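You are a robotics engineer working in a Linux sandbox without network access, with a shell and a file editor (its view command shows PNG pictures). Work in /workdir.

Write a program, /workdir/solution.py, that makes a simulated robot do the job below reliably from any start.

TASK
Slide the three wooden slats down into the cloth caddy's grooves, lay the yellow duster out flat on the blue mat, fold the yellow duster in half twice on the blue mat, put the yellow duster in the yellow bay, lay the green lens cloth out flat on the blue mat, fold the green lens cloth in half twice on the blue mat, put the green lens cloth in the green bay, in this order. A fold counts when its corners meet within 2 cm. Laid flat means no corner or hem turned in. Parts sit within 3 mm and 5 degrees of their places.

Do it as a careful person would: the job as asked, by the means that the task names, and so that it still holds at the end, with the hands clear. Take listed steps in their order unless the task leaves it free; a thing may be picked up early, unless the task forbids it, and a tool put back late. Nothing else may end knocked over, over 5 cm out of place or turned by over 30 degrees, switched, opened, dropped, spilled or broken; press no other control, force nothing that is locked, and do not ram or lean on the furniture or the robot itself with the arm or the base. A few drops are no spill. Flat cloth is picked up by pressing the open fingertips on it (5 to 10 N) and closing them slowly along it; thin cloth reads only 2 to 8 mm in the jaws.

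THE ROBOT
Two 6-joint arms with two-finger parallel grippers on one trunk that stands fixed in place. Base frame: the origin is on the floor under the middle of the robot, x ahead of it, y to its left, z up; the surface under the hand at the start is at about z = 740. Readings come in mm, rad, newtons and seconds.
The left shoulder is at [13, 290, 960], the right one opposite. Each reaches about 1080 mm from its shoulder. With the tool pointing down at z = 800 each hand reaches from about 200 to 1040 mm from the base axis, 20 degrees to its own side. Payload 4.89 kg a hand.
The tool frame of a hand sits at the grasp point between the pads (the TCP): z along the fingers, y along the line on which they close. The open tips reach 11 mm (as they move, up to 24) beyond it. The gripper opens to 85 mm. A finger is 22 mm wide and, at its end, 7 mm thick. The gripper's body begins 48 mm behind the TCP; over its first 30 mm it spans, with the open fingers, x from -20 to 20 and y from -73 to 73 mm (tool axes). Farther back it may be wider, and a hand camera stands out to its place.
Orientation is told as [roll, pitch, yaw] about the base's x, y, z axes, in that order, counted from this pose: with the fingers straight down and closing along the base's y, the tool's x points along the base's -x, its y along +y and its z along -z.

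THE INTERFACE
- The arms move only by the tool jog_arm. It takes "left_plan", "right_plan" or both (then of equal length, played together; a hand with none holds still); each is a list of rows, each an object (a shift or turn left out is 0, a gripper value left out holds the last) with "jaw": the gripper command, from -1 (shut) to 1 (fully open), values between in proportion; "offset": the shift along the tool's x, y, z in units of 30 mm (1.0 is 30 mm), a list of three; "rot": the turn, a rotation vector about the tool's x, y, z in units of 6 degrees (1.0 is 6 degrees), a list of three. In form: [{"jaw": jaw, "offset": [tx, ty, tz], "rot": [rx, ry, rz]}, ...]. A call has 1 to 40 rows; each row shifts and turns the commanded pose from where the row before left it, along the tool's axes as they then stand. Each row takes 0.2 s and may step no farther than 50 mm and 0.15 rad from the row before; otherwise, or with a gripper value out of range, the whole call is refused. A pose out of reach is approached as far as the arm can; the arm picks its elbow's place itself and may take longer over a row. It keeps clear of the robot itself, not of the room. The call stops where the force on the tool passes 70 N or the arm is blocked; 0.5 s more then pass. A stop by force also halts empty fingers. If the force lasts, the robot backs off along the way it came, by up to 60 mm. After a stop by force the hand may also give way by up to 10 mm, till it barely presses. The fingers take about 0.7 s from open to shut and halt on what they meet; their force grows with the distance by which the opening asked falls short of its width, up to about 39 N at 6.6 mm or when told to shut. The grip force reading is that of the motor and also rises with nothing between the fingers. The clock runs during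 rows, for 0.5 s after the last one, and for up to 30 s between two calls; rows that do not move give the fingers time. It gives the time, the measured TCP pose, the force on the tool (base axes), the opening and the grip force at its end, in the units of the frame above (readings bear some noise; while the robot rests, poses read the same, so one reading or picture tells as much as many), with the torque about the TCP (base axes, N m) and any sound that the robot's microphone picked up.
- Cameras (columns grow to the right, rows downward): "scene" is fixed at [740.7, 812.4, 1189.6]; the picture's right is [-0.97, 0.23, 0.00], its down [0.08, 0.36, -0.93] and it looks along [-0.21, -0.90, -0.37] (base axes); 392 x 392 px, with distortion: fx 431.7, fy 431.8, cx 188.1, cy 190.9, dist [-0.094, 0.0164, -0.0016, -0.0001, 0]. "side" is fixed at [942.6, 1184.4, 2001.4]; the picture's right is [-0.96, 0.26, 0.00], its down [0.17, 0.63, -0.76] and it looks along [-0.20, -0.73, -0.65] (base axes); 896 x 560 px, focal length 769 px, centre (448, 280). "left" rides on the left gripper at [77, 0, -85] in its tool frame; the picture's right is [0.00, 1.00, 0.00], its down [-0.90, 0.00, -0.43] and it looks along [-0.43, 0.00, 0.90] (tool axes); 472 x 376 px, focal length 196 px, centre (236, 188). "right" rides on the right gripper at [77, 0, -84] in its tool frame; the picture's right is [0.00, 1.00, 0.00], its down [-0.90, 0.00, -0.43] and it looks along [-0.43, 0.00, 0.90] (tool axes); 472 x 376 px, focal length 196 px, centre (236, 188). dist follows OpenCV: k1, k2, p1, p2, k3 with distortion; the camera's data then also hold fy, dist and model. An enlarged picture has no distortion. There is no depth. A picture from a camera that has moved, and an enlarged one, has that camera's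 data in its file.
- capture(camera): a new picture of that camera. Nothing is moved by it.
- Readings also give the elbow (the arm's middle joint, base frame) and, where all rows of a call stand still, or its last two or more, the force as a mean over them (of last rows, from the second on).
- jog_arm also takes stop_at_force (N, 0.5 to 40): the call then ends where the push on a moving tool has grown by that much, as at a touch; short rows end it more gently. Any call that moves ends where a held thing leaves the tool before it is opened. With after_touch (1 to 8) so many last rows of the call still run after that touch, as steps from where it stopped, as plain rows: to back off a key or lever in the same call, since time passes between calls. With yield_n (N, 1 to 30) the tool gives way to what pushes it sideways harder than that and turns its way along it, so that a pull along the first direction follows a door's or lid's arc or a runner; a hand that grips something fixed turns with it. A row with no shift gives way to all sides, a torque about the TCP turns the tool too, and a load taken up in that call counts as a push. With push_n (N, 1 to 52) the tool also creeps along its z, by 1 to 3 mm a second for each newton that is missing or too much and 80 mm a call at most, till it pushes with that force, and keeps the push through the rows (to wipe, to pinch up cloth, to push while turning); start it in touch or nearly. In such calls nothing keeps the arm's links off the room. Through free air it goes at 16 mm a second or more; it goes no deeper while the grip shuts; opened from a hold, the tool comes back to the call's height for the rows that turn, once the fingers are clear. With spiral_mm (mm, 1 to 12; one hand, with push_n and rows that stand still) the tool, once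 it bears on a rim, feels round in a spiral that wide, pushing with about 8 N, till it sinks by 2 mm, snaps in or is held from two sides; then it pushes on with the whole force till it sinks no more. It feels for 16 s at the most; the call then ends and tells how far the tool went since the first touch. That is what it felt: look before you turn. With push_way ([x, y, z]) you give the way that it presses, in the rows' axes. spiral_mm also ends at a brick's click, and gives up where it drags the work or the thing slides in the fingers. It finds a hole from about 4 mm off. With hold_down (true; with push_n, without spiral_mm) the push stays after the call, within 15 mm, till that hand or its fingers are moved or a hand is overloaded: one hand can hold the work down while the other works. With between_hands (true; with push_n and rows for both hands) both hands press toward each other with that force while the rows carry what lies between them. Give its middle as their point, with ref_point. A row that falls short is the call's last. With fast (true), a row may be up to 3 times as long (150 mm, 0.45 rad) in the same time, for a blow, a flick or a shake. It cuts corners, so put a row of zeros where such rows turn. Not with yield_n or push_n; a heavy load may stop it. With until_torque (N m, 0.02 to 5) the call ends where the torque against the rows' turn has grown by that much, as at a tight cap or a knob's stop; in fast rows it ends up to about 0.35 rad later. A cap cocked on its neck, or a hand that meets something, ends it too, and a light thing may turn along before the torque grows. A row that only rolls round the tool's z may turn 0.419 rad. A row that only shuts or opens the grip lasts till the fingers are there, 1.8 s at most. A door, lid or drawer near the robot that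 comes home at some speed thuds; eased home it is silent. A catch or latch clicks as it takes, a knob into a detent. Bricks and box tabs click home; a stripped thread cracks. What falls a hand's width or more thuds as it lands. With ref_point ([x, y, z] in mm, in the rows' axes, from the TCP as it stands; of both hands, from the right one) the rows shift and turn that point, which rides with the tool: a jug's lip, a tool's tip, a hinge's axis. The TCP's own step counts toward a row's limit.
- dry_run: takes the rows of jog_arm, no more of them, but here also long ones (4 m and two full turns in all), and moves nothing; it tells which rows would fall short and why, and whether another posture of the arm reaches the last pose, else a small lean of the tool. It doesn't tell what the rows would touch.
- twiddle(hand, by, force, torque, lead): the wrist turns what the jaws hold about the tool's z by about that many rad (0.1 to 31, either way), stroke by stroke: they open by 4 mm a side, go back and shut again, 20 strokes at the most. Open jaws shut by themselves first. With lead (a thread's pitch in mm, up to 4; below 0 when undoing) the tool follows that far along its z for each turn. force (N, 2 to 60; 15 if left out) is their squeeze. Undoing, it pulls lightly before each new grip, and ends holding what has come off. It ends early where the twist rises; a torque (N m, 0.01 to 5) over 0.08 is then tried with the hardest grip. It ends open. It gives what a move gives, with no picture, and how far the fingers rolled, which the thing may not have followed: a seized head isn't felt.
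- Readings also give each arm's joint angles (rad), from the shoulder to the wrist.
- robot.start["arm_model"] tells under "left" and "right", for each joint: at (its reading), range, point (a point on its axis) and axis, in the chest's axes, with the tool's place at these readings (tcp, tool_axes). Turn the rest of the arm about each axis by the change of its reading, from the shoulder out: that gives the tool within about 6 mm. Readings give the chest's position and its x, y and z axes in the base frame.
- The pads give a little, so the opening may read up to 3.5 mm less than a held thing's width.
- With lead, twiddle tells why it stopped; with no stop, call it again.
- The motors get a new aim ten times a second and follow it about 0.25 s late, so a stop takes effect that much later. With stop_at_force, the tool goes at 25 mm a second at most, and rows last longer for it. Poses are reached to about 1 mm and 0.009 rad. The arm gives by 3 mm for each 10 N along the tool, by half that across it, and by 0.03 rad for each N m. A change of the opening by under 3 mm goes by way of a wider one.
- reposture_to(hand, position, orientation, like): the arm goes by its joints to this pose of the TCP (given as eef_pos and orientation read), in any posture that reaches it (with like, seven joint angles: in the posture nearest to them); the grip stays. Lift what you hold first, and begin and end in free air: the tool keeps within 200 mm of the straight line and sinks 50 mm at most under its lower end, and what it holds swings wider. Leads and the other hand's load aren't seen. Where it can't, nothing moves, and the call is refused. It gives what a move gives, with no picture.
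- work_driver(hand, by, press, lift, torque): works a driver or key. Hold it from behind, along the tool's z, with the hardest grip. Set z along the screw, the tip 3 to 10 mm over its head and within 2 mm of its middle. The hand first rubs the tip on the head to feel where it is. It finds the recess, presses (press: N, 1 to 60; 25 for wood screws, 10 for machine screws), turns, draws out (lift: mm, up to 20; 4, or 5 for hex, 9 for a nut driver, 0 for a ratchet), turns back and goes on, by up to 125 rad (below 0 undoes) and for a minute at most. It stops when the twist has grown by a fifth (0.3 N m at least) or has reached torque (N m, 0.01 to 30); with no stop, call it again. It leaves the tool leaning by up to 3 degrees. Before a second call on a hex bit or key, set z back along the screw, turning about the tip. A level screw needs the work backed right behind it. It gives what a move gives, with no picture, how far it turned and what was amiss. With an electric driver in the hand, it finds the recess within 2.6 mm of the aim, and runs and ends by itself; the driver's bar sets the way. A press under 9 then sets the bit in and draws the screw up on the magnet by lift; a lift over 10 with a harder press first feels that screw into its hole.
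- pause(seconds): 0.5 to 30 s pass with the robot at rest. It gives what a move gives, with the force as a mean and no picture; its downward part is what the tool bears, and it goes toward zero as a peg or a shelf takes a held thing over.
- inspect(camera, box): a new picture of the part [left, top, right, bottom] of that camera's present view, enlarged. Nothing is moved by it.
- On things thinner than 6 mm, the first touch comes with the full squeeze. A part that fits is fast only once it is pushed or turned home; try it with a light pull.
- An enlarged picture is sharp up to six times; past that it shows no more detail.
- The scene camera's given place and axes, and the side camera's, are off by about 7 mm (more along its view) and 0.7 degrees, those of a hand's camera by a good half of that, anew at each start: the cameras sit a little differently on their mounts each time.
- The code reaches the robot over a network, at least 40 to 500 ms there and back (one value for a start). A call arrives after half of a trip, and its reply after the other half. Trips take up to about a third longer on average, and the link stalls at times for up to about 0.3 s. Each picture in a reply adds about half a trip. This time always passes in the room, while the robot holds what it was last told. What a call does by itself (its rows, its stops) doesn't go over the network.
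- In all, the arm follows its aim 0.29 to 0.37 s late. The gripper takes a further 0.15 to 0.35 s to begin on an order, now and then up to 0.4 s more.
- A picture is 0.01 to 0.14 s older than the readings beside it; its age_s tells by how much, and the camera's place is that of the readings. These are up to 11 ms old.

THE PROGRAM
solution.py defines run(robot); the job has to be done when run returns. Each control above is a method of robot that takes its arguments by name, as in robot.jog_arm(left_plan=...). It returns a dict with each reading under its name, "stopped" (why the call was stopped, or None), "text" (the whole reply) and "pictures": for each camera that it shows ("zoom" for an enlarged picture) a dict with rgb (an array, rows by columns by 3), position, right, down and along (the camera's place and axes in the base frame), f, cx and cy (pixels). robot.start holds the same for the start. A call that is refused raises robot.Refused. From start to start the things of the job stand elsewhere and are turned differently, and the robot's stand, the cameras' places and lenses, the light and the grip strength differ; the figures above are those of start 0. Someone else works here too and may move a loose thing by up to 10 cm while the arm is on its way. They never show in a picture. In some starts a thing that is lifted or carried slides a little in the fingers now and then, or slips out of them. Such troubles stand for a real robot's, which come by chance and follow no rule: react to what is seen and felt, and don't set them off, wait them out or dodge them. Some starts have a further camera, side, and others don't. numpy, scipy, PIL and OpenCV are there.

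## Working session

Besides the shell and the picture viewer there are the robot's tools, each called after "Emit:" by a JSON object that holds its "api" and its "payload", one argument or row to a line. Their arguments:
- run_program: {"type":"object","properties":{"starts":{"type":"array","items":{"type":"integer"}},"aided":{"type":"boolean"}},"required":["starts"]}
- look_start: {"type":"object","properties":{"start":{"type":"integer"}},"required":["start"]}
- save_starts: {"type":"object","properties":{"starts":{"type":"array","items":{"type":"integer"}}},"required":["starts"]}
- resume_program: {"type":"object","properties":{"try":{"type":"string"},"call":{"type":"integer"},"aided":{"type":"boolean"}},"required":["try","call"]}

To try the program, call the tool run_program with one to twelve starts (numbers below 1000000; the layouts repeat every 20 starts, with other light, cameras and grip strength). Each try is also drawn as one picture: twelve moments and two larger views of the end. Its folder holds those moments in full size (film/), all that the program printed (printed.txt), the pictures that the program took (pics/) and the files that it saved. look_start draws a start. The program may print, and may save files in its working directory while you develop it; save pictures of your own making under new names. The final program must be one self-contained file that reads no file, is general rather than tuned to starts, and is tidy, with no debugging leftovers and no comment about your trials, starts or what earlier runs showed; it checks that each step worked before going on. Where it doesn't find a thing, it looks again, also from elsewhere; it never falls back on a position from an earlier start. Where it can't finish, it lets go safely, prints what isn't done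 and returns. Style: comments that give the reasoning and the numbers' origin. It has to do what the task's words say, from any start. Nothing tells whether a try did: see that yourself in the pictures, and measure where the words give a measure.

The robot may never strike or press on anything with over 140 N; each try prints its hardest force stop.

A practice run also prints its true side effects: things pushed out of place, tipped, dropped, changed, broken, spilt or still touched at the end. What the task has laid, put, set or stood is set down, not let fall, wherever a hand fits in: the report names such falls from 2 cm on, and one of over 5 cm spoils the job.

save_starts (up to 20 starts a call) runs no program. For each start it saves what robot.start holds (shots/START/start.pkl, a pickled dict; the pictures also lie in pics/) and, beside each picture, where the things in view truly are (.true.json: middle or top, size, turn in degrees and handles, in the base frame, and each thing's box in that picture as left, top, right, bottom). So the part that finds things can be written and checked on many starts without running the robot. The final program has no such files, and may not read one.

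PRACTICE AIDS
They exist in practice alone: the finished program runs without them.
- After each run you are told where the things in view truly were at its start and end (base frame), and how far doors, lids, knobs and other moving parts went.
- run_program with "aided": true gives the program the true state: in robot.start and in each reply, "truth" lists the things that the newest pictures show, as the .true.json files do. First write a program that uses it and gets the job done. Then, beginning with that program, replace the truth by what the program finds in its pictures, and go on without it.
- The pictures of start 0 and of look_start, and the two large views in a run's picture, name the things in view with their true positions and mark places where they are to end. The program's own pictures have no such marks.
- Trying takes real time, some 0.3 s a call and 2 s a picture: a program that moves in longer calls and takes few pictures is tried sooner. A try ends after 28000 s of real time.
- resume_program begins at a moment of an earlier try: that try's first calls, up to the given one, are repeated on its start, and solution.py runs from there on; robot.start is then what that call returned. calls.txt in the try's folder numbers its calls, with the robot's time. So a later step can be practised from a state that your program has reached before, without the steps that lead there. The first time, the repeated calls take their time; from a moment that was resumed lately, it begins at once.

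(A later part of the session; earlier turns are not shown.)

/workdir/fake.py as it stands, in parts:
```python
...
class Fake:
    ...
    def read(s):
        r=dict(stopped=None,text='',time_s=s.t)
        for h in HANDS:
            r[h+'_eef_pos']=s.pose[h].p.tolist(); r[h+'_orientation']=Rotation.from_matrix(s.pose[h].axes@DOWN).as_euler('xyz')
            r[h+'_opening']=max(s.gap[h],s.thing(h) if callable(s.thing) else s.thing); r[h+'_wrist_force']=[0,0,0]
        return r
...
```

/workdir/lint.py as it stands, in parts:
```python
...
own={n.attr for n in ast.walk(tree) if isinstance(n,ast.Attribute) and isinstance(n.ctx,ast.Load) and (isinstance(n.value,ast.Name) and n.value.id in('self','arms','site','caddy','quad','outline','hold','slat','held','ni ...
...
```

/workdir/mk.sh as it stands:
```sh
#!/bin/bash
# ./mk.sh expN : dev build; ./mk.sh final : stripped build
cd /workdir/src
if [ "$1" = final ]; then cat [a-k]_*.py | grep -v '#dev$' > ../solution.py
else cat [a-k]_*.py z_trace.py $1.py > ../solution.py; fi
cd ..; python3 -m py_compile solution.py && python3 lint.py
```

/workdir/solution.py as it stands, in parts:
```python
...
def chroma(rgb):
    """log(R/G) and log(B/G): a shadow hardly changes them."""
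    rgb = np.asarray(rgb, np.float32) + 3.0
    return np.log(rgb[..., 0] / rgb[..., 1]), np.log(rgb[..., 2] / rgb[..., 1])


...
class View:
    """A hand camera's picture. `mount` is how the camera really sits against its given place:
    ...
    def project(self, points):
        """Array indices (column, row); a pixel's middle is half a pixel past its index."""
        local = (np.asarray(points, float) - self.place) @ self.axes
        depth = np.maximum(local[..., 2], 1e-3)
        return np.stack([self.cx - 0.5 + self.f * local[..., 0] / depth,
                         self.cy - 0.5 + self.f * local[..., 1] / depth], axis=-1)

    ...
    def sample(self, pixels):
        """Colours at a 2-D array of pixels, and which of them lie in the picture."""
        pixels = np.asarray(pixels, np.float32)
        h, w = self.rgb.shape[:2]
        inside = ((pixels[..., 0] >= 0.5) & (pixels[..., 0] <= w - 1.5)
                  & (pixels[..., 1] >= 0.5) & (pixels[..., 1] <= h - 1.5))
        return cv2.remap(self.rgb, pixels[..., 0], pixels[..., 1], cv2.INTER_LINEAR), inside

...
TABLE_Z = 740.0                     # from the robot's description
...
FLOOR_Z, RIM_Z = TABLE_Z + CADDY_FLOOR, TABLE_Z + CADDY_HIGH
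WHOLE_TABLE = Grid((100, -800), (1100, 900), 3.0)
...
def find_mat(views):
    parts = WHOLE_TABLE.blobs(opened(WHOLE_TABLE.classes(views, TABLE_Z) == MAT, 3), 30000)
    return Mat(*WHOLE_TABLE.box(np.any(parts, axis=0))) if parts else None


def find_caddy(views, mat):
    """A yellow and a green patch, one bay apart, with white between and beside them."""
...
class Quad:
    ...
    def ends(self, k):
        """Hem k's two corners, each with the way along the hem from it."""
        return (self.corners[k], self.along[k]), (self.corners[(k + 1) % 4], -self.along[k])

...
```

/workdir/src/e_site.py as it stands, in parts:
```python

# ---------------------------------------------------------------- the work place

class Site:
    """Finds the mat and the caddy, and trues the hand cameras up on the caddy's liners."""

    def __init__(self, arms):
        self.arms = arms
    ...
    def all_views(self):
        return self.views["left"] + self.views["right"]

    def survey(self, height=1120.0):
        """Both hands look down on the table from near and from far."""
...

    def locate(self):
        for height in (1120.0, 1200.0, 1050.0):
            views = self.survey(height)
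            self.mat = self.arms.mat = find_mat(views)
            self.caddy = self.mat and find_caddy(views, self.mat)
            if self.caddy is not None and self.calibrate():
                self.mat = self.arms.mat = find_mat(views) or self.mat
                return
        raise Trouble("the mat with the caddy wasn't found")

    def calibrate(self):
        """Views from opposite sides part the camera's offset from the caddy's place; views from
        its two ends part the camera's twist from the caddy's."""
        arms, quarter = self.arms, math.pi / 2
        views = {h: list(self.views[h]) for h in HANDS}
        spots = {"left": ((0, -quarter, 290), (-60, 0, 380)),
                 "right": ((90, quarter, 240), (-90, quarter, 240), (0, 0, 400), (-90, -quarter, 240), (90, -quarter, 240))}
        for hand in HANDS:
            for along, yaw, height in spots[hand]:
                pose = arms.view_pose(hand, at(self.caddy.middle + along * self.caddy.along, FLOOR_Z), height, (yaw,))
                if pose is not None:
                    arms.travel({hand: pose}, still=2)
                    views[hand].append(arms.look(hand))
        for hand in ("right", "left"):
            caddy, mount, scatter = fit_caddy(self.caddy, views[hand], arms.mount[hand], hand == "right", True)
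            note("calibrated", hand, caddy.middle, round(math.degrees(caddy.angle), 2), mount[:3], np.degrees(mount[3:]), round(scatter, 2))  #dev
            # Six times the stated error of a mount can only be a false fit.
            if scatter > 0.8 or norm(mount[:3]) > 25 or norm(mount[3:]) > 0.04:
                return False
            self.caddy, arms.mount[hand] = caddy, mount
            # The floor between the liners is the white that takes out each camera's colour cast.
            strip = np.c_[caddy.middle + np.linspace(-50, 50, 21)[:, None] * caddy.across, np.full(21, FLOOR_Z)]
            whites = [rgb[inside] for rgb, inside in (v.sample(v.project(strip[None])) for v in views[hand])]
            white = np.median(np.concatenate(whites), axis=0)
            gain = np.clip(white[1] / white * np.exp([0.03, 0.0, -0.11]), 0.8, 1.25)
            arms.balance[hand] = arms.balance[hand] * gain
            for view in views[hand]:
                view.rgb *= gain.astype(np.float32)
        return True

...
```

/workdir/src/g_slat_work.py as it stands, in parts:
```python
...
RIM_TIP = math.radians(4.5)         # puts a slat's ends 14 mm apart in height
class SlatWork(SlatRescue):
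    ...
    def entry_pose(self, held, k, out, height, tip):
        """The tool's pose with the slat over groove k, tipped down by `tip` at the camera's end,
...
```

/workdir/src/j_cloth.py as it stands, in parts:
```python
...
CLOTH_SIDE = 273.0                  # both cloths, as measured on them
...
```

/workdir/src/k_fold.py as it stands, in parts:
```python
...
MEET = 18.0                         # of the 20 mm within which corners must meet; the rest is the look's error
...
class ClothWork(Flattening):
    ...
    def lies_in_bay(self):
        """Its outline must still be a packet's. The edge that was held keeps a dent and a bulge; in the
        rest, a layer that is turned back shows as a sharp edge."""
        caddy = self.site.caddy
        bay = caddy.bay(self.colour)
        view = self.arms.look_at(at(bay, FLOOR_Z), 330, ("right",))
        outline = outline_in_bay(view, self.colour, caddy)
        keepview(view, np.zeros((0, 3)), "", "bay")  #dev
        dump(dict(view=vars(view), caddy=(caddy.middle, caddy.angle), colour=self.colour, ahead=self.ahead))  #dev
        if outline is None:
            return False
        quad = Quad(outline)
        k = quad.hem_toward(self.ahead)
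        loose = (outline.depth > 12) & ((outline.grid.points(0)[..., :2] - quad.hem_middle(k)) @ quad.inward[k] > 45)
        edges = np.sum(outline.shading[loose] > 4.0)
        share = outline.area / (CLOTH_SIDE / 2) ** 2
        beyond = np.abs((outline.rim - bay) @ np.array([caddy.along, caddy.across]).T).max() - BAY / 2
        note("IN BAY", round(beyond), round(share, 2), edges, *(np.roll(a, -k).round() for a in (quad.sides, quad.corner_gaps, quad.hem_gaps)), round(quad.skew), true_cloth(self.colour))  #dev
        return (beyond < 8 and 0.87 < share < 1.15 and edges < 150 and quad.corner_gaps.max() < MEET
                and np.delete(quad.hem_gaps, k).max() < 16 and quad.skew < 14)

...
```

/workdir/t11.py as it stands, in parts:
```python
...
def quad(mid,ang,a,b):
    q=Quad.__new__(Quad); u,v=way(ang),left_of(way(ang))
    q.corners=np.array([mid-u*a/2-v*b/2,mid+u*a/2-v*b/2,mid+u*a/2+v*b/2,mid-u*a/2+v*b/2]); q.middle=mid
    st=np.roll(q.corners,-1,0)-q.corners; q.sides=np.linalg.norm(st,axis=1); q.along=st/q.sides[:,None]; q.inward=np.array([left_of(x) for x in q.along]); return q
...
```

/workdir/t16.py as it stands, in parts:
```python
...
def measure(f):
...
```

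```bash
cd /workdir; cat src/b_vision.py; sed -n 1,60p src/c_things.py; grep -n "balance" src/[a-k]_*.py; grep -n "def look" -A14 src/d_arms.py; ls runs/041_start93/pics; ls -d runs/*start78* shots/78 2>/dev/null
```

```text
# ---------------------------------------------------------------- seeing

FREE_ROWS = 204                     # above this row a hand's picture never shows its fingers
MIDDLE_BOX = (108, 0, 364, FREE_ROWS)   # that band's middle, in the picture's own proportions
UNSEEN, MAT, YELLOW, GREEN, WOOD, WHITE, OTHER = range(7)


def chroma(rgb):
    """log(R/G) and log(B/G): a shadow hardly changes them."""
    rgb = np.asarray(rgb, np.float32) + 3.0
    return np.log(rgb[..., 0] / rgb[..., 1]), np.log(rgb[..., 2] / rgb[..., 1])


def colour_classes(rgb):
    """Limits lie halfway between the clusters of (log R/G, log B/G), which a colour cast
    shifts by about 0.1: mat (-0.3, 0.15), yellow (0.23, -1.0 to -1.6), green (-0.55, -0.5),
    wood (0.35, -0.4), white (0.05, -0.13)."""
    u, v = chroma(rgb)
    label = np.full(u.shape, OTHER, np.uint8)
    label[(np.abs(u - 0.02) < 0.14) & (v < 0.03) & (v > -0.45) & (rgb.max(axis=-1) > 60)] = WHITE
    label[(u < -0.06) & (v - u > 0.12) & (v > -0.2)] = MAT
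    label[(u > 0.16) & (u < 0.7) & (v < -0.15) & (v < -0.55 * u)] = WOOD
    label[(u > -0.1) & (v < -0.4) & (v < -0.2 - 2.1 * u)] = YELLOW
    label[(u < -0.22) & (v < -0.2)] = GREEN
    return label


class View:
    """A hand camera's picture. `mount` is how the camera really sits against its given place:
    a shift (mm) and a turn (rad) in the camera's own axes."""

    def __init__(self, picture, mount, crop, balance=(1, 1, 1)):
        rgb = picture["rgb"][:FREE_ROWS] if crop else picture["rgb"]
        self.rgb = cv2.GaussianBlur(rgb.astype(np.float32), (0, 0), 0.6) * np.float32(balance)
        self.f, self.cx, self.cy = picture["f"], picture["cx"], picture["cy"]
        self.given_place = np.array(picture["position"], float)
        axes = np.array([picture["right"], picture["down"], picture["along"]], float).T
        self.given_axes = Rotation.from_matrix(axes).as_matrix()
        self.remount(mount)

    def remount(self, mount):
        self.place = self.given_place + self.given_axes @ mount[:3]
        self.axes = self.given_axes @ turn(mount[3:])

    def project(self, points):
        """Array indices (column, row); a pixel's middle is half a pixel past its index."""
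        local = (np.asarray(points, float) - self.place) @ self.axes
        depth = np.maximum(local[..., 2], 1e-3)
        return np.stack([self.cx - 0.5 + self.f * local[..., 0] / depth,
                         self.cy - 0.5 + self.f * local[..., 1] / depth], axis=-1)

    def rays(self, pixels):
        pixels = np.asarray(pixels, float)
        local = np.stack([(pixels[..., 0] + 0.5 - self.cx) / self.f,
                          (pixels[..., 1] + 0.5 - self.cy) / self.f,
                          np.ones(pixels.shape[:-1])], axis=-1)
        return local @ self.axes.T

    def on_level(self, pixels, z):
        rays = self.rays(pixels)
        return self.place + rays * ((z - self.place[2]) / rays[..., 2])[..., None]

    def sample(self, pixels):
        """Colours at a 2-D array of pixels, and which of them lie in the picture."""
        pixels = np.asarray(pixels, np.float32)
        h, w = self.rgb.shape[:2]
        inside = ((pixels[..., 0] >= 0.5) & (pixels[..., 0] <= w - 1.5)
                  & (pixels[..., 1] >= 0.5) & (pixels[..., 1] <= h - 1.5))
        return cv2.remap(self.rgb, pixels[..., 0], pixels[..., 1], cv2.INTER_LINEAR), inside

    def classes_at(self, points):
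        rgb, inside = self.sample(self.project(points))
        return np.where(inside, colour_classes(rgb), UNSEEN).astype(np.uint8)

    def crossings(self, points, outward, reach, inner, outer):
        """Looks along `outward` through each point (3-D) for the nearest change from colour class
        `inner` to one of `outer`. Returns the points' indices and the changes' pixels."""
        steps = np.linspace(-reach, reach, 41)
        pixels = self.project(points[:, None] + steps[None, :, None] * outward[:, None])
        rgb, inside = self.sample(pixels)
        label = np.where(inside, colour_classes(rgb), UNSEEN)
        found, where = [], []
        for i in np.flatnonzero(inside[:, 20]):
            edges = np.flatnonzero(np.diff(np.r_[0, label[i] == inner, 0]))
            runs = [(a, b - 1) for a, b in zip(edges[::2], edges[1::2]) if b - a >= 4 and b <= 37]
            if not runs:
                continue
            first, last = min(runs, key=lambda run: abs(run[1] - 20))
            # The edge is where the colour is halfway between those 2.5 px to either side.
            span = int(np.clip(round(2.5 / max(norm(pixels[i, 1] - pixels[i, 0]), 1e-6)), 2, 14))
            lo, hi = max(last - span, first), min(last + span + 1, 40)
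            if label[i, hi] not in outer:
                continue
            light = rgb[i, lo:hi + 1] ** 2.2 - rgb[i, lo] ** 2.2    # blur mixes light, not grey levels
            share = light @ light[-1] / (light[-1] @ light[-1] + 1e-6)
            k = int(np.argmax(share >= 0.5))
            if k == 0:
                continue
            s = (0.5 - share[k - 1]) / (share[k] - share[k - 1])
            found.append(i)
            where.append(pixels[i, lo + k - 1] + s * (pixels[i, lo + k] - pixels[i, lo + k - 1]))
        return np.array(found, int), np.array(where, float).reshape(-1, 2)


class Grid:
    """A level patch of the table as an image: rows run along x, columns along y."""

    def __init__(self, low, high, cell):
        self.low, self.cell = np.array(low, float), float(cell)
        self.shape = tuple(np.ceil((np.array(high) - self.low) / cell).astype(int))

    @classmethod
    def around(cls, middle, half, cell):
        return cls(np.array(middle[:2]) - half, np.array(middle[:2]) + half, cell)

    def points(self, z):
        i, j = np.indices(self.shape)
        return np.stack([self.low[0] + i * self.cell, self.low[1] + j * self.cell,
                         np.full(self.shape, float(z))], axis=-1)

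    def xy(self, index):
        return self.low + np.asarray(index, float) * self.cell

    def index(self, xy):
        return (np.asarray(xy, float) - self.low) / self.cell

    def value(self, image, xy):
        i = np.rint(self.index(xy)).astype(int)
        return image[np.clip(i[..., 0], 0, self.shape[0] - 1), np.clip(i[..., 1], 0, self.shape[1] - 1)]

    def classes(self, views, z):
        """Each cell's colour class at height z, from the view that looks down on it most steeply."""
        points = self.points(z)
        label = np.zeros(self.shape, np.uint8)
        best = np.full(self.shape, np.inf)
        for view in views:
            seen = view.classes_at(points)
            slant = np.hypot(*(points[..., :2] - view.place[:2]).transpose(2, 0, 1)) / (view.place[2] - z)
            better = (seen != UNSEEN) & (slant < best)
            label[better], best[better] = seen[better], slant[better]
        return label

    def blobs(self, mask, least):
        """The mask's connected parts of at least `least` mm^2, largest first."""
        parts, count = ndimage.label(mask)
        areas = ndimage.sum(mask, parts, np.arange(1, count + 1)) * self.cell ** 2
        return [parts == k + 1 for k in np.argsort(-areas) if areas[k] >= least]

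    def box(self, mask):
        """The smallest rectangle round a mask: middle, long side, short side, the long side's heading."""
        (x, y), (a, b), degrees = cv2.minAreaRect(self.xy(np.argwhere(mask)).astype(np.float32))
        angle = math.radians(degrees) + (0 if a >= b else math.pi / 2)
        return np.array([x, y]), max(a, b) + self.cell, min(a, b) + self.cell, wrap(angle, math.pi)


def opened(mask, cells):
    return cv2.morphologyEx(mask.astype(np.uint8), cv2.MORPH_OPEN,
                            cv2.getStructuringElement(cv2.MORPH_ELLIPSE, (cells, cells))) > 0


def closed(mask, cells):
    return cv2.morphologyEx(mask.astype(np.uint8), cv2.MORPH_CLOSE,
                            cv2.getStructuringElement(cv2.MORPH_ELLIPSE, (cells, cells))) > 0


def grown(mask, cells):
    return ndimage.distance_transform_edt(~mask) <= cells


# ---------------------------------------------------------------- mat, caddy and slats

TABLE_Z = 740.0                     # from the robot's description
# The caddy and the slats, as measured on the things themselves (mm).
CADDY_LONG, CADDY_WIDE, CADDY_HIGH, CADDY_FLOOR = 398.0, 188.0, 40.0, 4.0
BAY_PITCH, BAY, LINER = 188.0, 176.0, 160.0     # groove to groove; side of a bay; side of its coloured liner
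SLAT_LONG, SLAT_THICK, SLAT_HIGH = 179.0, 12.0, 46.0
FLOOR_Z, RIM_Z = TABLE_Z + CADDY_FLOOR, TABLE_Z + CADDY_HIGH
WHOLE_TABLE = Grid((100, -800), (1100, 900), 3.0)


class Mat:
    def __init__(self, middle, long, wide, angle):
        self.middle, self.long, self.wide = middle, long, wide
        self.along = way(angle) * np.sign(way(angle)[1])    # toward the robot's left
        self.across = -left_of(self.along)                  # away from the robot

    def room(self, xy):
        """How far points lie inside the mat's edge."""
        d = np.asarray(xy)[..., :2] - self.middle
        return np.minimum(self.long / 2 - np.abs(d @ self.along), self.wide / 2 - np.abs(d @ self.across))


class Caddy:
    def __init__(self, middle, angle):
        self.middle, self.angle = np.array(middle, float), float(angle)
        self.along = way(angle)                 # from the yellow bay to the green one
        self.across = left_of(self.along)

    def bay(self, colour):
        return self.middle + self.along * BAY_PITCH / 2 * (1 if colour == GREEN else -1)

    def groove(self, k):
        """The middle of the pair of grooves k = -1, 0 or 1."""
        return self.middle + self.along * BAY_PITCH * k

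    def distance(self, xy):
        """How far points lie outside the caddy (below 0 inside)."""
        d = np.asarray(xy)[..., :2] - self.middle
        return np.maximum(np.abs(d @ self.along) - CADDY_LONG / 2, np.abs(d @ self.across) - CADDY_WIDE / 2)


def find_mat(views):
    parts = WHOLE_TABLE.blobs(opened(WHOLE_TABLE.classes(views, TABLE_Z) == MAT, 3), 30000)
    return Mat(*WHOLE_TABLE.box(np.any(parts, axis=0))) if parts else None


def find_caddy(views, mat):
    """A yellow and a green patch, one bay apart, with white between and beside them."""
    grid = WHOLE_TABLE
    label = grid.classes(views, FLOOR_Z)
    on_mat = mat.room(grid.points(0)) > -40
    patches = {c: [grid.box(b)[0] for b in grid.blobs(opened((label == c) & on_mat, 5), 0.4 * LINER ** 2)]
               for c in (YELLOW, GREEN)}
    for yellow in patches[YELLOW]:
        for green in patches[GREEN]:
            if abs(norm(green - yellow) - BAY_PITCH) < 25:
                return Caddy((yellow + green) / 2, heading(green - yellow))
src/a_base.py:121:        self.balance = {h: np.ones(3) for h in HANDS}
src/a_base.py:223:        return View(picture, self.mount[hand], box is None and not fingers, self.balance[hand])
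src/b_vision.py:34:    def __init__(self, picture, mount, crop, balance=(1, 1, 1)):
src/b_vision.py:36:        self.rgb = cv2.GaussianBlur(rgb.astype(np.float32), (0, 0), 0.6) * np.float32(balance)
src/e_site.py:62:            arms.balance[hand] = arms.balance[hand] * gain
156:    def look_at(self, target, height, hands=HANDS, box=MIDDLE_BOX, **manner):
157-        """A view of `target` by the nearest of these hands that can get one."""
158-        for hand in sorted(hands, key=lambda h: norm((target - ARM_FOOT[h])[:2])):
159-            pose = self.view_pose(hand, target, height, **manner)
160-            if pose is not None:
161-                self.travel({hand: pose}, still=1, aside=True)
162-                return self.look(hand, box)
163-        raise Trouble("no hand can look there")
164-
165-    def clear_hands(self):
166-        """Lowers whatever is still held till it touches down, lets go and takes both hands away."""
167-        full = [h for h in HANDS if self.gap[h] == 0 and self.opening(h) > 0.6]
168-        if full:
169-            self.move({h: self.aim[h].at_height(TABLE_Z + SHUT_TIP) for h in full}, speed=25, stop_at_force=5)
170-            self.jaws({h: min(self.opening(h) + 20, FULL_OPEN) for h in full})
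000_left.json
000_left.png
000_right.json
000_right.png
000_scene.json
000_scene.png
000_side.json
000_side.png
002_left.json
002_left.png
003_right.json
003_right.png
006_left.json
006_left.png
007_right.json
007_right.png
009_left.json
009_left.png
010_right.json
010_right.png
012_left.json
012_left.png
014_right.json
014_right.png
016_left.json
016_left.png
017_right.json
017_right.png
020_left.json
020_left.png
021_right.json
021_right.png
runs/038_start78
```

```bash
cd /workdir; cp -r src src_v11; python3 - <<'E'
p='src/e_site.py'; s=open(p).read()
s=s.replace('''    def locate(self):
        for height in (1120.0, 1200.0, 1050.0):
            views = self.survey(height)
''','''    def balance_on_mat(self):
        """Takes out most of each camera's colour cast before anything is sought by its colour.
        The mat fills far more than a fifth of a survey's views, and nothing as large is bluer."""
        points = WHOLE_TABLE.points(TABLE_Z)
        for hand, views in self.views.items():
            u, v = chroma(np.concatenate([rgb[inside] for rgb, inside in (w.sample(w.project(points)) for w in views)]))
            bluest = v - u >= np.percentile(v - u, 80)
            cast = np.array([np.median(u[bluest]) - MAT_CHROMA[0], 0.0, np.median(v[bluest]) - MAT_CHROMA[1]])
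            self.rebalance(hand, views, np.exp(-cast))

    def rebalance(self, hand, views, gain):
        """A cast of more than a quarter would be a false measure."""
        gain = np.clip(gain, 0.8, 1.25).astype(np.float32)
        self.arms.balance[hand] = self.arms.balance[hand] * gain
        for view in views:
            view.rgb *= gain

    def locate(self):
        for height in (1120.0, 1200.0, 1050.0):
            views = self.survey(height)
            self.balance_on_mat()
''')
s=s.replace('''            gain = np.clip(white[1] / white * np.exp([0.03, 0.0, -0.11]), 0.8, 1.25)
            arms.balance[hand] = arms.balance[hand] * gain
            for view in views[hand]:
                view.rgb *= gain.astype(np.float32)
''','''            self.rebalance(hand, views[hand], white[1] / white * np.exp([WHITE_CHROMA[0], 0.0, WHITE_CHROMA[1]]))
''')
s=s.replace('''# ---------------------------------------------------------------- the work place

''','''# ---------------------------------------------------------------- the work place

MAT_CHROMA, WHITE_CHROMA = (-0.27, 0.12), (0.03, -0.11)     # as a camera with no cast sees them


''')
open(p,'w').write(s)
p='src/k_fold.py'; s=open(p).read()
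s=s.replace('''        rest, a layer that is turned back shows as a sharp edge."""''','''        rest, a layer that is turned back shows as a sharp edge. Layers that are twisted against each other
        blunt the outline's corners by some 0.6 of the distance between their own."""''')
s=s.replace('''        return (beyond < 8 and 0.87 < share < 1.15 and edges < 150 and quad.corner_gaps.max() < MEET
                and np.delete(quad.hem_gaps, k).max() < 16 and quad.skew < 14)''','''        return (beyond < 8 and 0.93 < share < 1.08 and edges < 150 and quad.corner_gaps.max() < 12.5
                and np.delete(quad.hem_gaps, k).max() < 10 and quad.skew < 9)''')
open(p,'w').write(s)
E
./mk.sh exp24
cat > cast2.py <<'E'
import glob,json,cv2,numpy as np,re,types
import solution as S
def load(f):
    j=json.load(open(f[:-4]+'.json')); j['rgb']=cv2.imread(f)[...,::-1]; return S.View(j,np.zeros(6),True)
np.set_printoptions(precision=2,suppress=True)
G=[]
for d in sorted(glob.glob('runs/03[3-8]_start*')+glob.glob('runs/041_start*')):
    fl=sorted(glob.glob(d+'/pics/*_left.png'))[1:3]; fr=sorted(glob.glob(d+'/pics/*_right.png'))[1:3]
    if len(fl)<2 or len(fr)<2: continue
    arms=types.SimpleNamespace(balance={h:np.ones(3) for h in S.HANDS})
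    site=S.Site(arms); site.views={'left':[load(f) for f in fl],'right':[load(f) for f in fr]}
    m0=S.find_mat(site.all_views()); c0=m0 and S.find_caddy(site.all_views(),m0)
    site.balance_on_mat()
    m=S.find_mat(site.all_views()); c=m and S.find_caddy(site.all_views(),m)
    G+= [np.log(arms.balance[h])[[0,2]] for h in S.HANDS]
    print(d[5:],arms.balance['left'][[0,2]],arms.balance['right'][[0,2]],m0 and (round(m0.long),round(m0.wide)),m and (round(m.long),round(m.wide)),c0 and c0.middle.round(),c and c.middle.round())
print(np.percentile(G,[0,5,50,95,100],axis=0))
E
timeout 100 python3 cast2.py
```

```text
unused globals ['GO_ON', 'start_number']
unknown attrs ['hand']
unused attrs ['above', 'apply', 'loss', 'misfit', 'mix', 'nips_at', 'offer', 'outlines', 'placed', 'start_number', 'wood_within']
2416 lines; longest 192
036_start20 [1.   0.98] [1.01 0.97] (1302, 483) (1302, 483) [ 632. -204.] [ 632. -204.]
036_start21 [0.99 0.96] [1.1  0.92] (1287, 438) (1284, 435) [ 672. -199.] [ 672. -199.]
036_start22 [1.   1.03] [0.99 1.02] (1284, 537) (1287, 537) [ 540. -183.] [ 540. -183.]
036_start23 [0.96 1.04] [1.03 0.98] (1305, 546) (1305, 543) [ 457. -225.] [ 457. -225.]
036_start26 [1.01 0.96] [1.   0.96] (1300, 539) (1300, 539) [ 438. -208.] [ 438. -208.]
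036_start29 [0.99 1.02] [1.01 1.03] (1299, 540) (1299, 543) [ 525. -191.] [ 525. -192.]
036_start30 [1.03 0.93] [1.03 0.94] (1275, 543) (1275, 540) [ 494. -208.] [ 493. -208.]
036_start33 [0.98 1.01] [0.99 0.99] (1296, 480) (1296, 480) [ 636. -197.] [ 636. -197.]
036_start36 [1.04 0.96] [0.99 0.96] (1299, 483) (1299, 483) [ 644. -169.] [ 644. -168.]
036_start37 [0.96 1.03] [0.96 1.06] (1299, 543) (1299, 543) [ 454. -160.] [ 455. -159.]
036_start38 [0.96 1.  ] [0.99 0.99] (1281, 525) (1281, 528) [ 568. -236.] [ 568. -236.]
036_start39 [0.98 0.99] [1.   0.98] (1296, 543) (1296, 543) [ 434. -248.] [ 434. -248.]
037_start41 [0.99 1.01] [1. 1.] (1293, 429) (1293, 429) [ 678. -202.] [ 678. -202.]
037_start42 [1.01 0.99] [1.09 0.98] (1291, 539) (1291, 539) [ 542. -177.] [ 542. -177.]
037_start43 [0.98 0.99] [0.99 0.95] (1306, 540) (1305, 538) [ 461. -225.] [ 460. -225.]
037_start45 [1.04 0.93] [1.   0.96] (1293, 540) (1287, 537) [ 422. -184.] [ 422. -183.]
037_start47 [0.99 1.05] [0.99 1.03] (1294, 536) (1295, 537) [ 536. -199.] [ 536. -199.]
037_start49 [1.07 0.91] [1.06 0.92] (1310, 543) (1310, 540) [ 522. -198.] [ 522. -198.]
037_start50 [1.   0.98] [0.97 1.01] (1312, 539) (1312, 539) [ 494. -222.] [ 494. -222.]
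037_start53 [0.99 0.98] [0.98 0.99] (1308, 483) (1308, 483) [ 633. -205.] [ 633. -205.]
037_start54 [0.95 1.04] [0.99 1.01] (1297, 539) (1300, 539) [ 533. -202.] [ 533. -202.]
037_start56 [0.98 1.01] [0.96 1.04] (1290, 480) (1290, 483) [ 645. -166.] [ 646. -166.]
037_start58 [1.02 1.  ] [0.98 1.03] (1284, 528) (1281, 528) [ 565. -230.] [ 565. -230.]
037_start59 [0.98 0.98] [1.07 0.92] (1287, 537) (1287, 537) [ 439. -251.] [ 439. -250.]
038_start60 [1.04 0.96] [1.03 0.96] (1293, 480) (1290, 480) [ 636. -194.] [ 636. -194.]
038_start61 [0.95 1.03] [1.02 1.  ] (1299, 429) (1299, 429) [ 672. -206.] [ 672. -205.]
038_start63 [1.   1.02] [1.01 1.03] (1293, 546) (1293, 546) [ 456. -218.] [ 455. -218.]
038_start64 [1.04 0.93] [0.96 1.  ] (1317, 543) (1317, 543) [ 424. -172.] [ 424. -172.]
038_start66 [0.95 1.01] [1.03 0.95] (1293, 546) (1293, 546) [ 440. -200.] [ 441. -198.]
038_start68 [1.01 0.97] [1.01 0.96] (1305, 540) (1302, 540) [ 522. -154.] [ 522. -154.]
038_start69 [0.98 1.01] [1. 1.] (1296, 540) (1296, 543) [ 527. -196.] [ 527. -196.]
038_start71 [0.94 1.03] [0.99 1.  ] (1284, 537) (1284, 537) [ 489. -195.] [ 489. -195.]
038_start72 [0.99 1.02] [1.01 1.  ] (1283, 537) (1284, 537) [ 434. -200.] [ 434. -200.]
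038_start75 [1.01 1.02] [1.02 1.01] (1296, 483) (1296, 480) [ 632. -193.] [ 632. -193.]
038_start77 [1.01 0.99] [0.97 1.01] (1302, 546) (1302, 546) [ 446. -163.] [ 446. -163.]
038_start78 [1.01 1.25] [1.01 0.99] (1303, 530) (1306, 530) [ 567. -240.] [ 567. -240.]
041_start80 [1.   0.99] [0.97 1.  ] (1284, 483) (1284, 483) [ 638. -195.] [ 637. -196.]
041_start82 [0.96 1.04] [0.99 1.01] (1305, 546) (1305, 546) [ 543. -184.] [ 543. -184.]
041_start83 [0.97 1.04] [0.93 1.06] (1308, 540) (1311, 540) [ 453. -224.] [ 454. -225.]
041_start84 [0.95 1.04] [0.94 1.05] (1296, 537) (1301, 541) [ 424. -173.] [ 424. -174.]
041_start85 [0.99 1.04] [0.99 1.01] (1302, 543) (1304, 543) [ 419. -186.] [ 420. -186.]
041_start86 [0.98 0.99] [0.96 1.01] (1284, 540) (1284, 540) [ 438. -194.] [ 438. -194.]
041_start87 [0.99 1.02] [0.98 1.01] (1276, 543) (1279, 543) [ 539. -199.] [ 539. -199.]
041_start88 [0.99 1.  ] [0.98 1.03] (1299, 543) (1299, 543) [ 522. -159.] [ 522. -158.]
041_start90 [1.05 0.98] [0.99 1.02] (1278, 540) (1278, 537) [ 500. -213.] [ 501. -213.]
041_start93 [0.97 1.01] [0.82 1.1 ] (747, 483) (1297, 489) None [ 631. -201.]
041_start94 [1.01 0.97] [1.   0.98] (1302, 537) (1302, 534) [ 534. -200.] [ 534. -200.]
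041_start98 [0.93 1.05] [1.   1.02] (1284, 531) (1284, 531) [ 565. -236.] [ 565. -236.]
[[-0.2  -0.1 ]
 [-0.05 -0.07]
 [-0.01  0.  ]
 [ 0.05  0.05]
 [ 0.1   0.22]]
```

```bash
cd /workdir; grep -n "GIVE_UP_S" src/[a-k]_*.py; (timeout 60 python3 fake.py 0 2>&1 | tail -8); ./mk.sh final; grep -nE "note\(|spy\(|dump\(|keepview|truth|true_|open\(|pickle|#dev" solution.py; awk 'length>128{print FILENAME": "FNR": "length}' solution.py; sed -n 1,60p solution.py
```

```text
src/j_cloth.py:9:GIVE_UP_S = 7000.0                  # on the robot's clock; some three times what the whole job takes as a rule
src/j_cloth.py:59:        if self.arms.reading["time_s"] > GIVE_UP_S:
  152 s: fold 1 has its corners 9 mm apart
  178 s: fold 2 has its corners 7 mm apart
  206 s: it doesn't lie folded in its bay
0 2 ok t=280 looks 0 20 23
  122 s: flat, with sides of 272 to 272 mm
  147 s: fold 1 has its corners 8 mm apart
  174 s: fold 2 has its corners 7 mm apart
0 3 ok t=206 looks 0 28 12
unused globals ['run']
unknown attrs ['hand']
unused attrs ['above', 'apply', 'loss', 'misfit', 'mix', 'nips_at', 'offer', 'outlines', 'placed', 'wood_within']
2267 lines; longest 135
solution.py: 1187: 131
solution.py: 1842: 131
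solution.py: 1845: 135
solution.py: 1870: 130
solution.py: 1907: 130
"""Fits three slats into a caddy, then lays out, folds twice and stows two cloths.

All seeing is done with the hand cameras, which are trued up on the caddy's liners. Lengths are in
mm and angles in rad, in the base frame.
"""
import itertools
import math
import re

import cv2
import numpy as np
from scipy import ndimage, optimize
from scipy.spatial.transform import Rotation

HANDS = ("left", "right")
DOWN = np.diag([-1.0, 1.0, -1.0])   # tool axes at orientation [0, 0, 0]
UP = np.array([0.0, 0.0, 1.0])
ROW_S = 0.2                         # a row's duration
FULL_OPEN = 85.0
SLIPPED = "left the tool"           # how the robot tells that a held thing is gone


class Trouble(Exception):
    """A step that can't be finished; the message says what is wrong."""


def unit(v):
    v = np.asarray(v, float)
    return v / max(np.linalg.norm(v), 1e-9)


def norm(v):
    return float(np.linalg.norm(v))


def at(xy, z):
    return np.array([xy[0], xy[1], z], float)


def heading(v):
    return math.atan2(v[1], v[0])


def way(angle):
    return np.array([math.cos(angle), math.sin(angle)])


def left_of(v):
    return np.array([-v[1], v[0]])


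def wrap(angle, period=2 * math.pi):
    return (angle + period / 2) % period - period / 2


def turn(rotvec):
    return Rotation.from_rotvec(rotvec).as_matrix()


def rotvec_between(a, b):
```

```bash
cd /workdir; sed -n '1187p;1842p;1845p;1870p;1907p' solution.py; echo; grep -nEi "trial|\bstarts?\b|\bruns?\b|tried|earlier|batch|practice|showed|as a rule|experiment|debug" solution.py; echo; grep -n "print(" solution.py; cat src/j_cloth.py | sed -n 1,110p
```

```text
            if self.arms.can(self.hand, self.entry_pose(held, k, 0, FLOOR_Z, 0), self.entry_pose(held, k, 0, RIM_Z + 22, RIM_TIP)):
                            offer(score - 70 * (corner.doubt + second.doubt) - 25 * (style + other_style), [first, nip], side - 25)
                    offer(40 + min(length, 140) + 0.1 * length - 70 * corner.doubt, [first, nip], math.hypot(side, side - length) - 30)
            down = slope(square.but(angle=angle, pitch=-lean * math.cos(angle)), self.spot + ahead * (drop / 2 - 10), ahead, drop)
        choices = [([Nip(tip + 35 * along + 60 * quad.inward[k], quad.inward[k]) for tip, along in quad.ends(k)], CLOTH_SIDE - 60)

116:        self.reading = robot.start
146:        """Runs through one pose (and jaw gap) per row and hand. Returns why it stopped, or None."""
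309:            runs = [(a, b - 1) for a, b in zip(edges[::2], edges[1::2]) if b - a >= 4 and b <= 37]
310:            if not runs:
312:            first, last = min(runs, key=lambda run: abs(run[1] - 20))
330:    """A level patch of the table as an image: rows run along x, columns along y."""
512:# Link sizes in mm, from robot.start["arm_model"]; the two arms are mirror images.
601:        start = self.aim[hand]
602:        first = start.at_height(max(start.p[2], over))
625:                                         orientation=[0.0, 0.0, 0.0], like=list(self.robot.start[hand + "_joint angles"]))
883:    start, values = slat, np.zeros(3)
888:        return Slat(start.middle + start.axes[:, :2] @ v[:2], start.axes @ turn([0, 0, v[2] / 100]))
1147:    def run(self):
1400:        """A fold that runs out at the hem makes a corner too, but that is blunt, shaded and
1454:    """The four straight hems that best fit an outline, anticlockwise; hem k runs from corner k to k + 1."""
1720:SIDE_INSET = HALF_FINGER + 2        # a finger's middle from a hem that it runs along
1723:GIVE_UP_S = 7000.0                  # on the robot's clock; some three times what the whole job takes as a rule
1834:            run = outline.smooth_run(corner, sense, side + 20)
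1840:                        score = 400 if length > 0.85 * side and run > length - 20 else 310
1843:                for length in np.arange(min(run, side) - 16, 75, -15):
1863:        # Each hand turns so that its bit of edge runs toward the other hand.
1904:        the same way up. Laid face down it opens. As a rule the worst hem trails, to be taken next."""
2061:        """The first fold is laid down turned by some 40 degrees, so that the second one too runs
2237:    def run(self):
2252:def run(robot):
2260:            steps[0][1].run()

131:        print(f"{self.reading['time_s']:5.0f} s: {text}")
2263:        print(f"Not done: {', '.join(name for name, _ in steps)} ({trouble})")
2267:        print(f"The hands aren't back in their places ({trouble})")


# ---------------------------------------------------------------- laying a cloth out

CLOTH_SIDE = 273.0                  # both cloths, as measured on them
SIDE_INSET = HALF_FINGER + 2        # a finger's middle from a hem that it runs along
SHARP = 6.5                         # blur leaves a flat corner up to 5 mm short of where its hems meet
SKIM = 3.5                          # a fingertip this high over the cloth no longer drags it
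GIVE_UP_S = 7000.0                  # on the robot's clock; some three times what the whole job takes as a rule


def slope(hold, end, ahead, drop, pitch=0.0):
    """Holds that lay down `drop` mm of hanging cloth behind the hands, which come to rest at `end`.
    The hem is already moving when it meets the mat, so that it trails; the way is longer than the
    cloth, so that the mat draws it out."""
    def above(back, height):
        return hold.but(middle=at(end - back * ahead, TABLE_Z + height))
    last = above(0, 6).but(pitch=pitch * float(np.sign(ahead @ way(hold.angle))))
    return [above(drop + 60, drop + 30), above(drop + 45, drop + 5), above(drop - 10, drop - 32), last]


def corner_nips(tip, along, inward):
    """At a corner, for holding the hem that leaves it `along`: closing along that hem, or square to it."""
    deep = PINCH_GAP + HEM_STRIP
    return [Nip(tip + deep * along + SIDE_INSET * inward, along, inward), Nip(tip + SIDE_INSET * along + deep * inward, inward)]


def hem_nip(outline, index):
    middle, along, _ = outline.line(index, 1, -12, 12)
    return Nip(middle + (PINCH_GAP + HEM_STRIP) * left_of(along), left_of(along))


class Flattening(ClothHands):
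    def __init__(self, site, colour):
        super().__init__(site)
        self.colour = colour
        self.misses = []            # where pinches have failed since the cloth was last moved
        self.near = self.spot = self.free = None
        self.ahead = np.array([-1.0, 0.0])      # the way in which the cloth was last laid down

    def search(self):
        """Finds the cloth roughly, anywhere on the mat, and the place to work on it: one with room
        for it turned any way, as near as may be to where both hands reach best."""
        grid, site = WHOLE_TABLE, self.site
        points = grid.points(TABLE_Z)
        for height in (1120.0, 1200.0):
            mask = (grid.classes(site.survey(height), TABLE_Z + 8) == self.colour) & (site.mat.room(points) > -40)
            parts = grid.blobs(opened(mask & (site.caddy.distance(points) > 0), 5), 3000)
            self.free = site.free_map(self.colour)
            score = np.minimum(self.free, 215) - 0.25 * np.linalg.norm(points[..., :2] - (570, 60), axis=-1)
            self.spot = grid.xy(np.unravel_index(np.argmax(score), grid.shape))
            note("spot", self.spot, grid.value(self.free, self.spot))  #dev
            if parts:
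                self.near = grid.box(parts[0])[0]
                return
        raise Trouble("it isn't in sight on the mat")

    def look(self):
        if self.arms.reading["time_s"] > GIVE_UP_S:
            raise Trouble("it doesn't get any better")
        for height in (420, 420, 500, 420, 500):
            if self.near is None:
                self.search()
            view = self.arms.look_at(at(self.near, TABLE_Z), height)
            outline = find_outline(view, self.colour, self.near, self.site.mat, self.site.caddy)
            self.near = None if outline is None else outline.middle
            if outline is not None and outline.whole:
                keep(outline, colour=self.colour)  #dev
                return outline, Quad(outline)
        raise Trouble("it isn't wholly in sight")

    def reach(self, outline, nips, hold, path=()):
        """Brings the hands over the nips. Tells whether the cloth is still where it was seen:
        if it has been moved, the mat shows through inside its outline."""
        keep(outline, [p for n in nips.values() for p in n.fingertips()])  #dev
        try:
            self.hover(nips, hold, path)
        except Trouble:
            self.misses += [nip.xy for nip in nips.values()]
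            return False
        points = outline.grid.points(CLOTH_Z)[::3, ::3]
        inside = outline.depth[::3, ::3] > 7
        bare = np.zeros(inside.shape, bool)
        for hand in nips:
            view = self.arms.look(hand, fingers=True)
            rgb, seen = view.sample(view.project(points))
            bare |= inside & seen & (colour_classes(rgb) == MAT) & (rgb.max(axis=-1) > 55)
        note("bare", opened(bare, 2).sum() * 9) if opened(bare, 2).any() else None  #dev
        return opened(bare, 2).sum() * (3 * outline.grid.cell) ** 2 < 400

    def take(self, outline, nips, hold, path):
        """Pinches the cloth up. After a miss it is left smooth."""
        if not self.reach(outline, nips, hold, path):
            return False
        if self.pinch():
            self.misses = []
            return True
        self.misses += [nip.xy for nip in self.missed()]
        self.smooth_out()
        return False

    def risk(self, outline, nip):
        """A fingertip that lands on a fold creases it for good, or keeps the other tip off the cloth."""
        inner, outer = nip.fingertips()
        off_cloth = outline.grid.value(outline.depth, inner) < 6
        rough = max(outline.unevenness(inner, 13), outline.unevenness((inner + outer) / 2, 13))
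        return 16 * min(rough, 8) + 200 * off_cloth + 70 * sum(norm(nip.xy - miss) < 15 for miss in self.misses)

    def choices(self, outline, most_hands):
        """Where to take the cloth next, the most promising first, with the length that will hang.
```

```bash
cd /workdir; python3 - <<'E'
def sub(p,a,b):
    s=open(p).read(); assert s.count(a)==1,(p,a); open(p,'w').write(s.replace(a,b))
sub('src/j_cloth.py','GIVE_UP_S = 7000.0','GIVE_UP_S = 6600.0')
sub('src/g_slat_work.py','''self.entry_pose(held, k, 0, FLOOR_Z, 0), self.entry_pose(held, k, 0, RIM_Z + 22, RIM_TIP)):''','''self.entry_pose(held, k, 0, FLOOR_Z, 0),
                             self.entry_pose(held, k, 0, RIM_Z + 22, RIM_TIP)):''')
sub('src/j_cloth.py','''25 * (style + other_style), [first, nip], side - 25)''','''25 * (style + other_style),
                                  [first, nip], side - 25)''')
sub('src/j_cloth.py','''70 * corner.doubt, [first, nip], math.hypot(side, side - length) - 30)''','''70 * corner.doubt,
                          [first, nip], math.hypot(side, side - length) - 30)''')
sub('src/j_cloth.py','''pitch=-lean * math.cos(angle)), self.spot + ahead * (drop / 2 - 10), ahead, drop)''','''pitch=-lean * math.cos(angle)),
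                         self.spot + ahead * (drop / 2 - 10), ahead, drop)''')
sub('src/j_cloth.py','''for tip, along in quad.ends(k)], CLOTH_SIDE - 60)]''','''for tip, along in quad.ends(k)],
                    CLOTH_SIDE - 60)]''')
E
./mk.sh final; python3 -c "import solution; print('ok')"; python3 -m pyflakes solution.py 2>/dev/null; sed -n '/^def run/,$p' solution.py; sed -n '/    def run(self):/,/^def run/p' solution.py | tail -22; cp solution.py final_042.py; cp -r src src_v12
```

```text
unused globals ['run']
unknown attrs ['hand']
unused attrs ['above', 'apply', 'loss', 'misfit', 'mix', 'nips_at', 'offer', 'outlines', 'placed', 'wood_within']
2271 lines; longest 130
ok
def run(robot):
    arms = Arms(robot)
    site = Site(arms)
    steps = [("the slats", SlatWork(site)), ("the yellow duster", ClothWork(site, YELLOW)),
             ("the green lens cloth", ClothWork(site, GREEN))]
    try:
        site.locate()
        while steps:
            steps[0][1].run()
            arms.report("done with " + steps.pop(0)[0])
    except Trouble as trouble:
        print(f"Not done: {', '.join(name for name, _ in steps)} ({trouble})")
    try:
        arms.clear_hands()
    except Trouble as trouble:
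        print(f"The hands aren't back in their places ({trouble})")
                return False
        else:
            return False
        self.fetch_from_bay()
        return False

    def run(self):
        """Whatever goes wrong on the way, the cloth is laid out again and the steps are taken in order."""
        for tries_left in (2, 1, 0):
            try:
                while True:
                    packet = self.fold_twice(*self.lay_flat())
                    if packet and self.stow(*packet):
                        return
            except Trouble:
                if not tries_left:
                    raise
                self.arms.clear_hands()
                self.near = None


def run(robot):
Traceback (most recent call last):
  File "<stdin>", line 12, in <module>
  File "<stdin>", line 2, in sub
AssertionError: ('src/j_cloth.py', 'for tip, along in quad.ends(k)], CLOTH_SIDE - 60)]')
```

```bash
cd /workdir; python3 - <<'E'
import dis,builtins,types,solution as S
code=compile(open('solution.py').read(),'s','exec')
bad=set()
def walk(c):
    for i in dis.get_instructions(c):
        if i.opname=='LOAD_GLOBAL' and not hasattr(S,i.argval) and not hasattr(builtins,i.argval): bad.add((c.co_name,i.argval))
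    for k in c.co_consts:
        if isinstance(k,types.CodeType): walk(k)
walk(code); print('undefined',bad)
E
grep -h '#dev$' src/[a-k]_*.py | grep -vE '^\s*(note|spy|keep|keepview|dump)\(' ; grep -n "CLOTH_SIDE - 60" solution.py
```

```text
undefined set()
            trace(self, plans, options)  #dev
    keepslat(views, slat)  #dev
        self.view = view  #dev
        before = [self.arms.opening(h) for h in self.nips]  #dev
        [shot(self.arms, h, "up", (96, 140, 376, 260)) for h, nip in self.nips.items() if nip.loose]  #dev
        shot(arms, hand, "skim", (156, 170, 316, 290))  #dev
            except Trouble as trouble:  #dev
                if not tries_left:  #dev
                    raise  #dev
                self.arms.clear_hands()  #dev
                self.near = None  #dev
1911:        choices = [([Nip(tip + 35 * along + 60 * quad.inward[k], quad.inward[k]) for tip, along in quad.ends(k)], CLOTH_SIDE - 60)
```

```bash
cd /workdir; grep -nE "\.view\b" solution.py; grep -nE "\bbefore\b" solution.py | grep -v '#\|"""' | head
```

```text
(no output)
```

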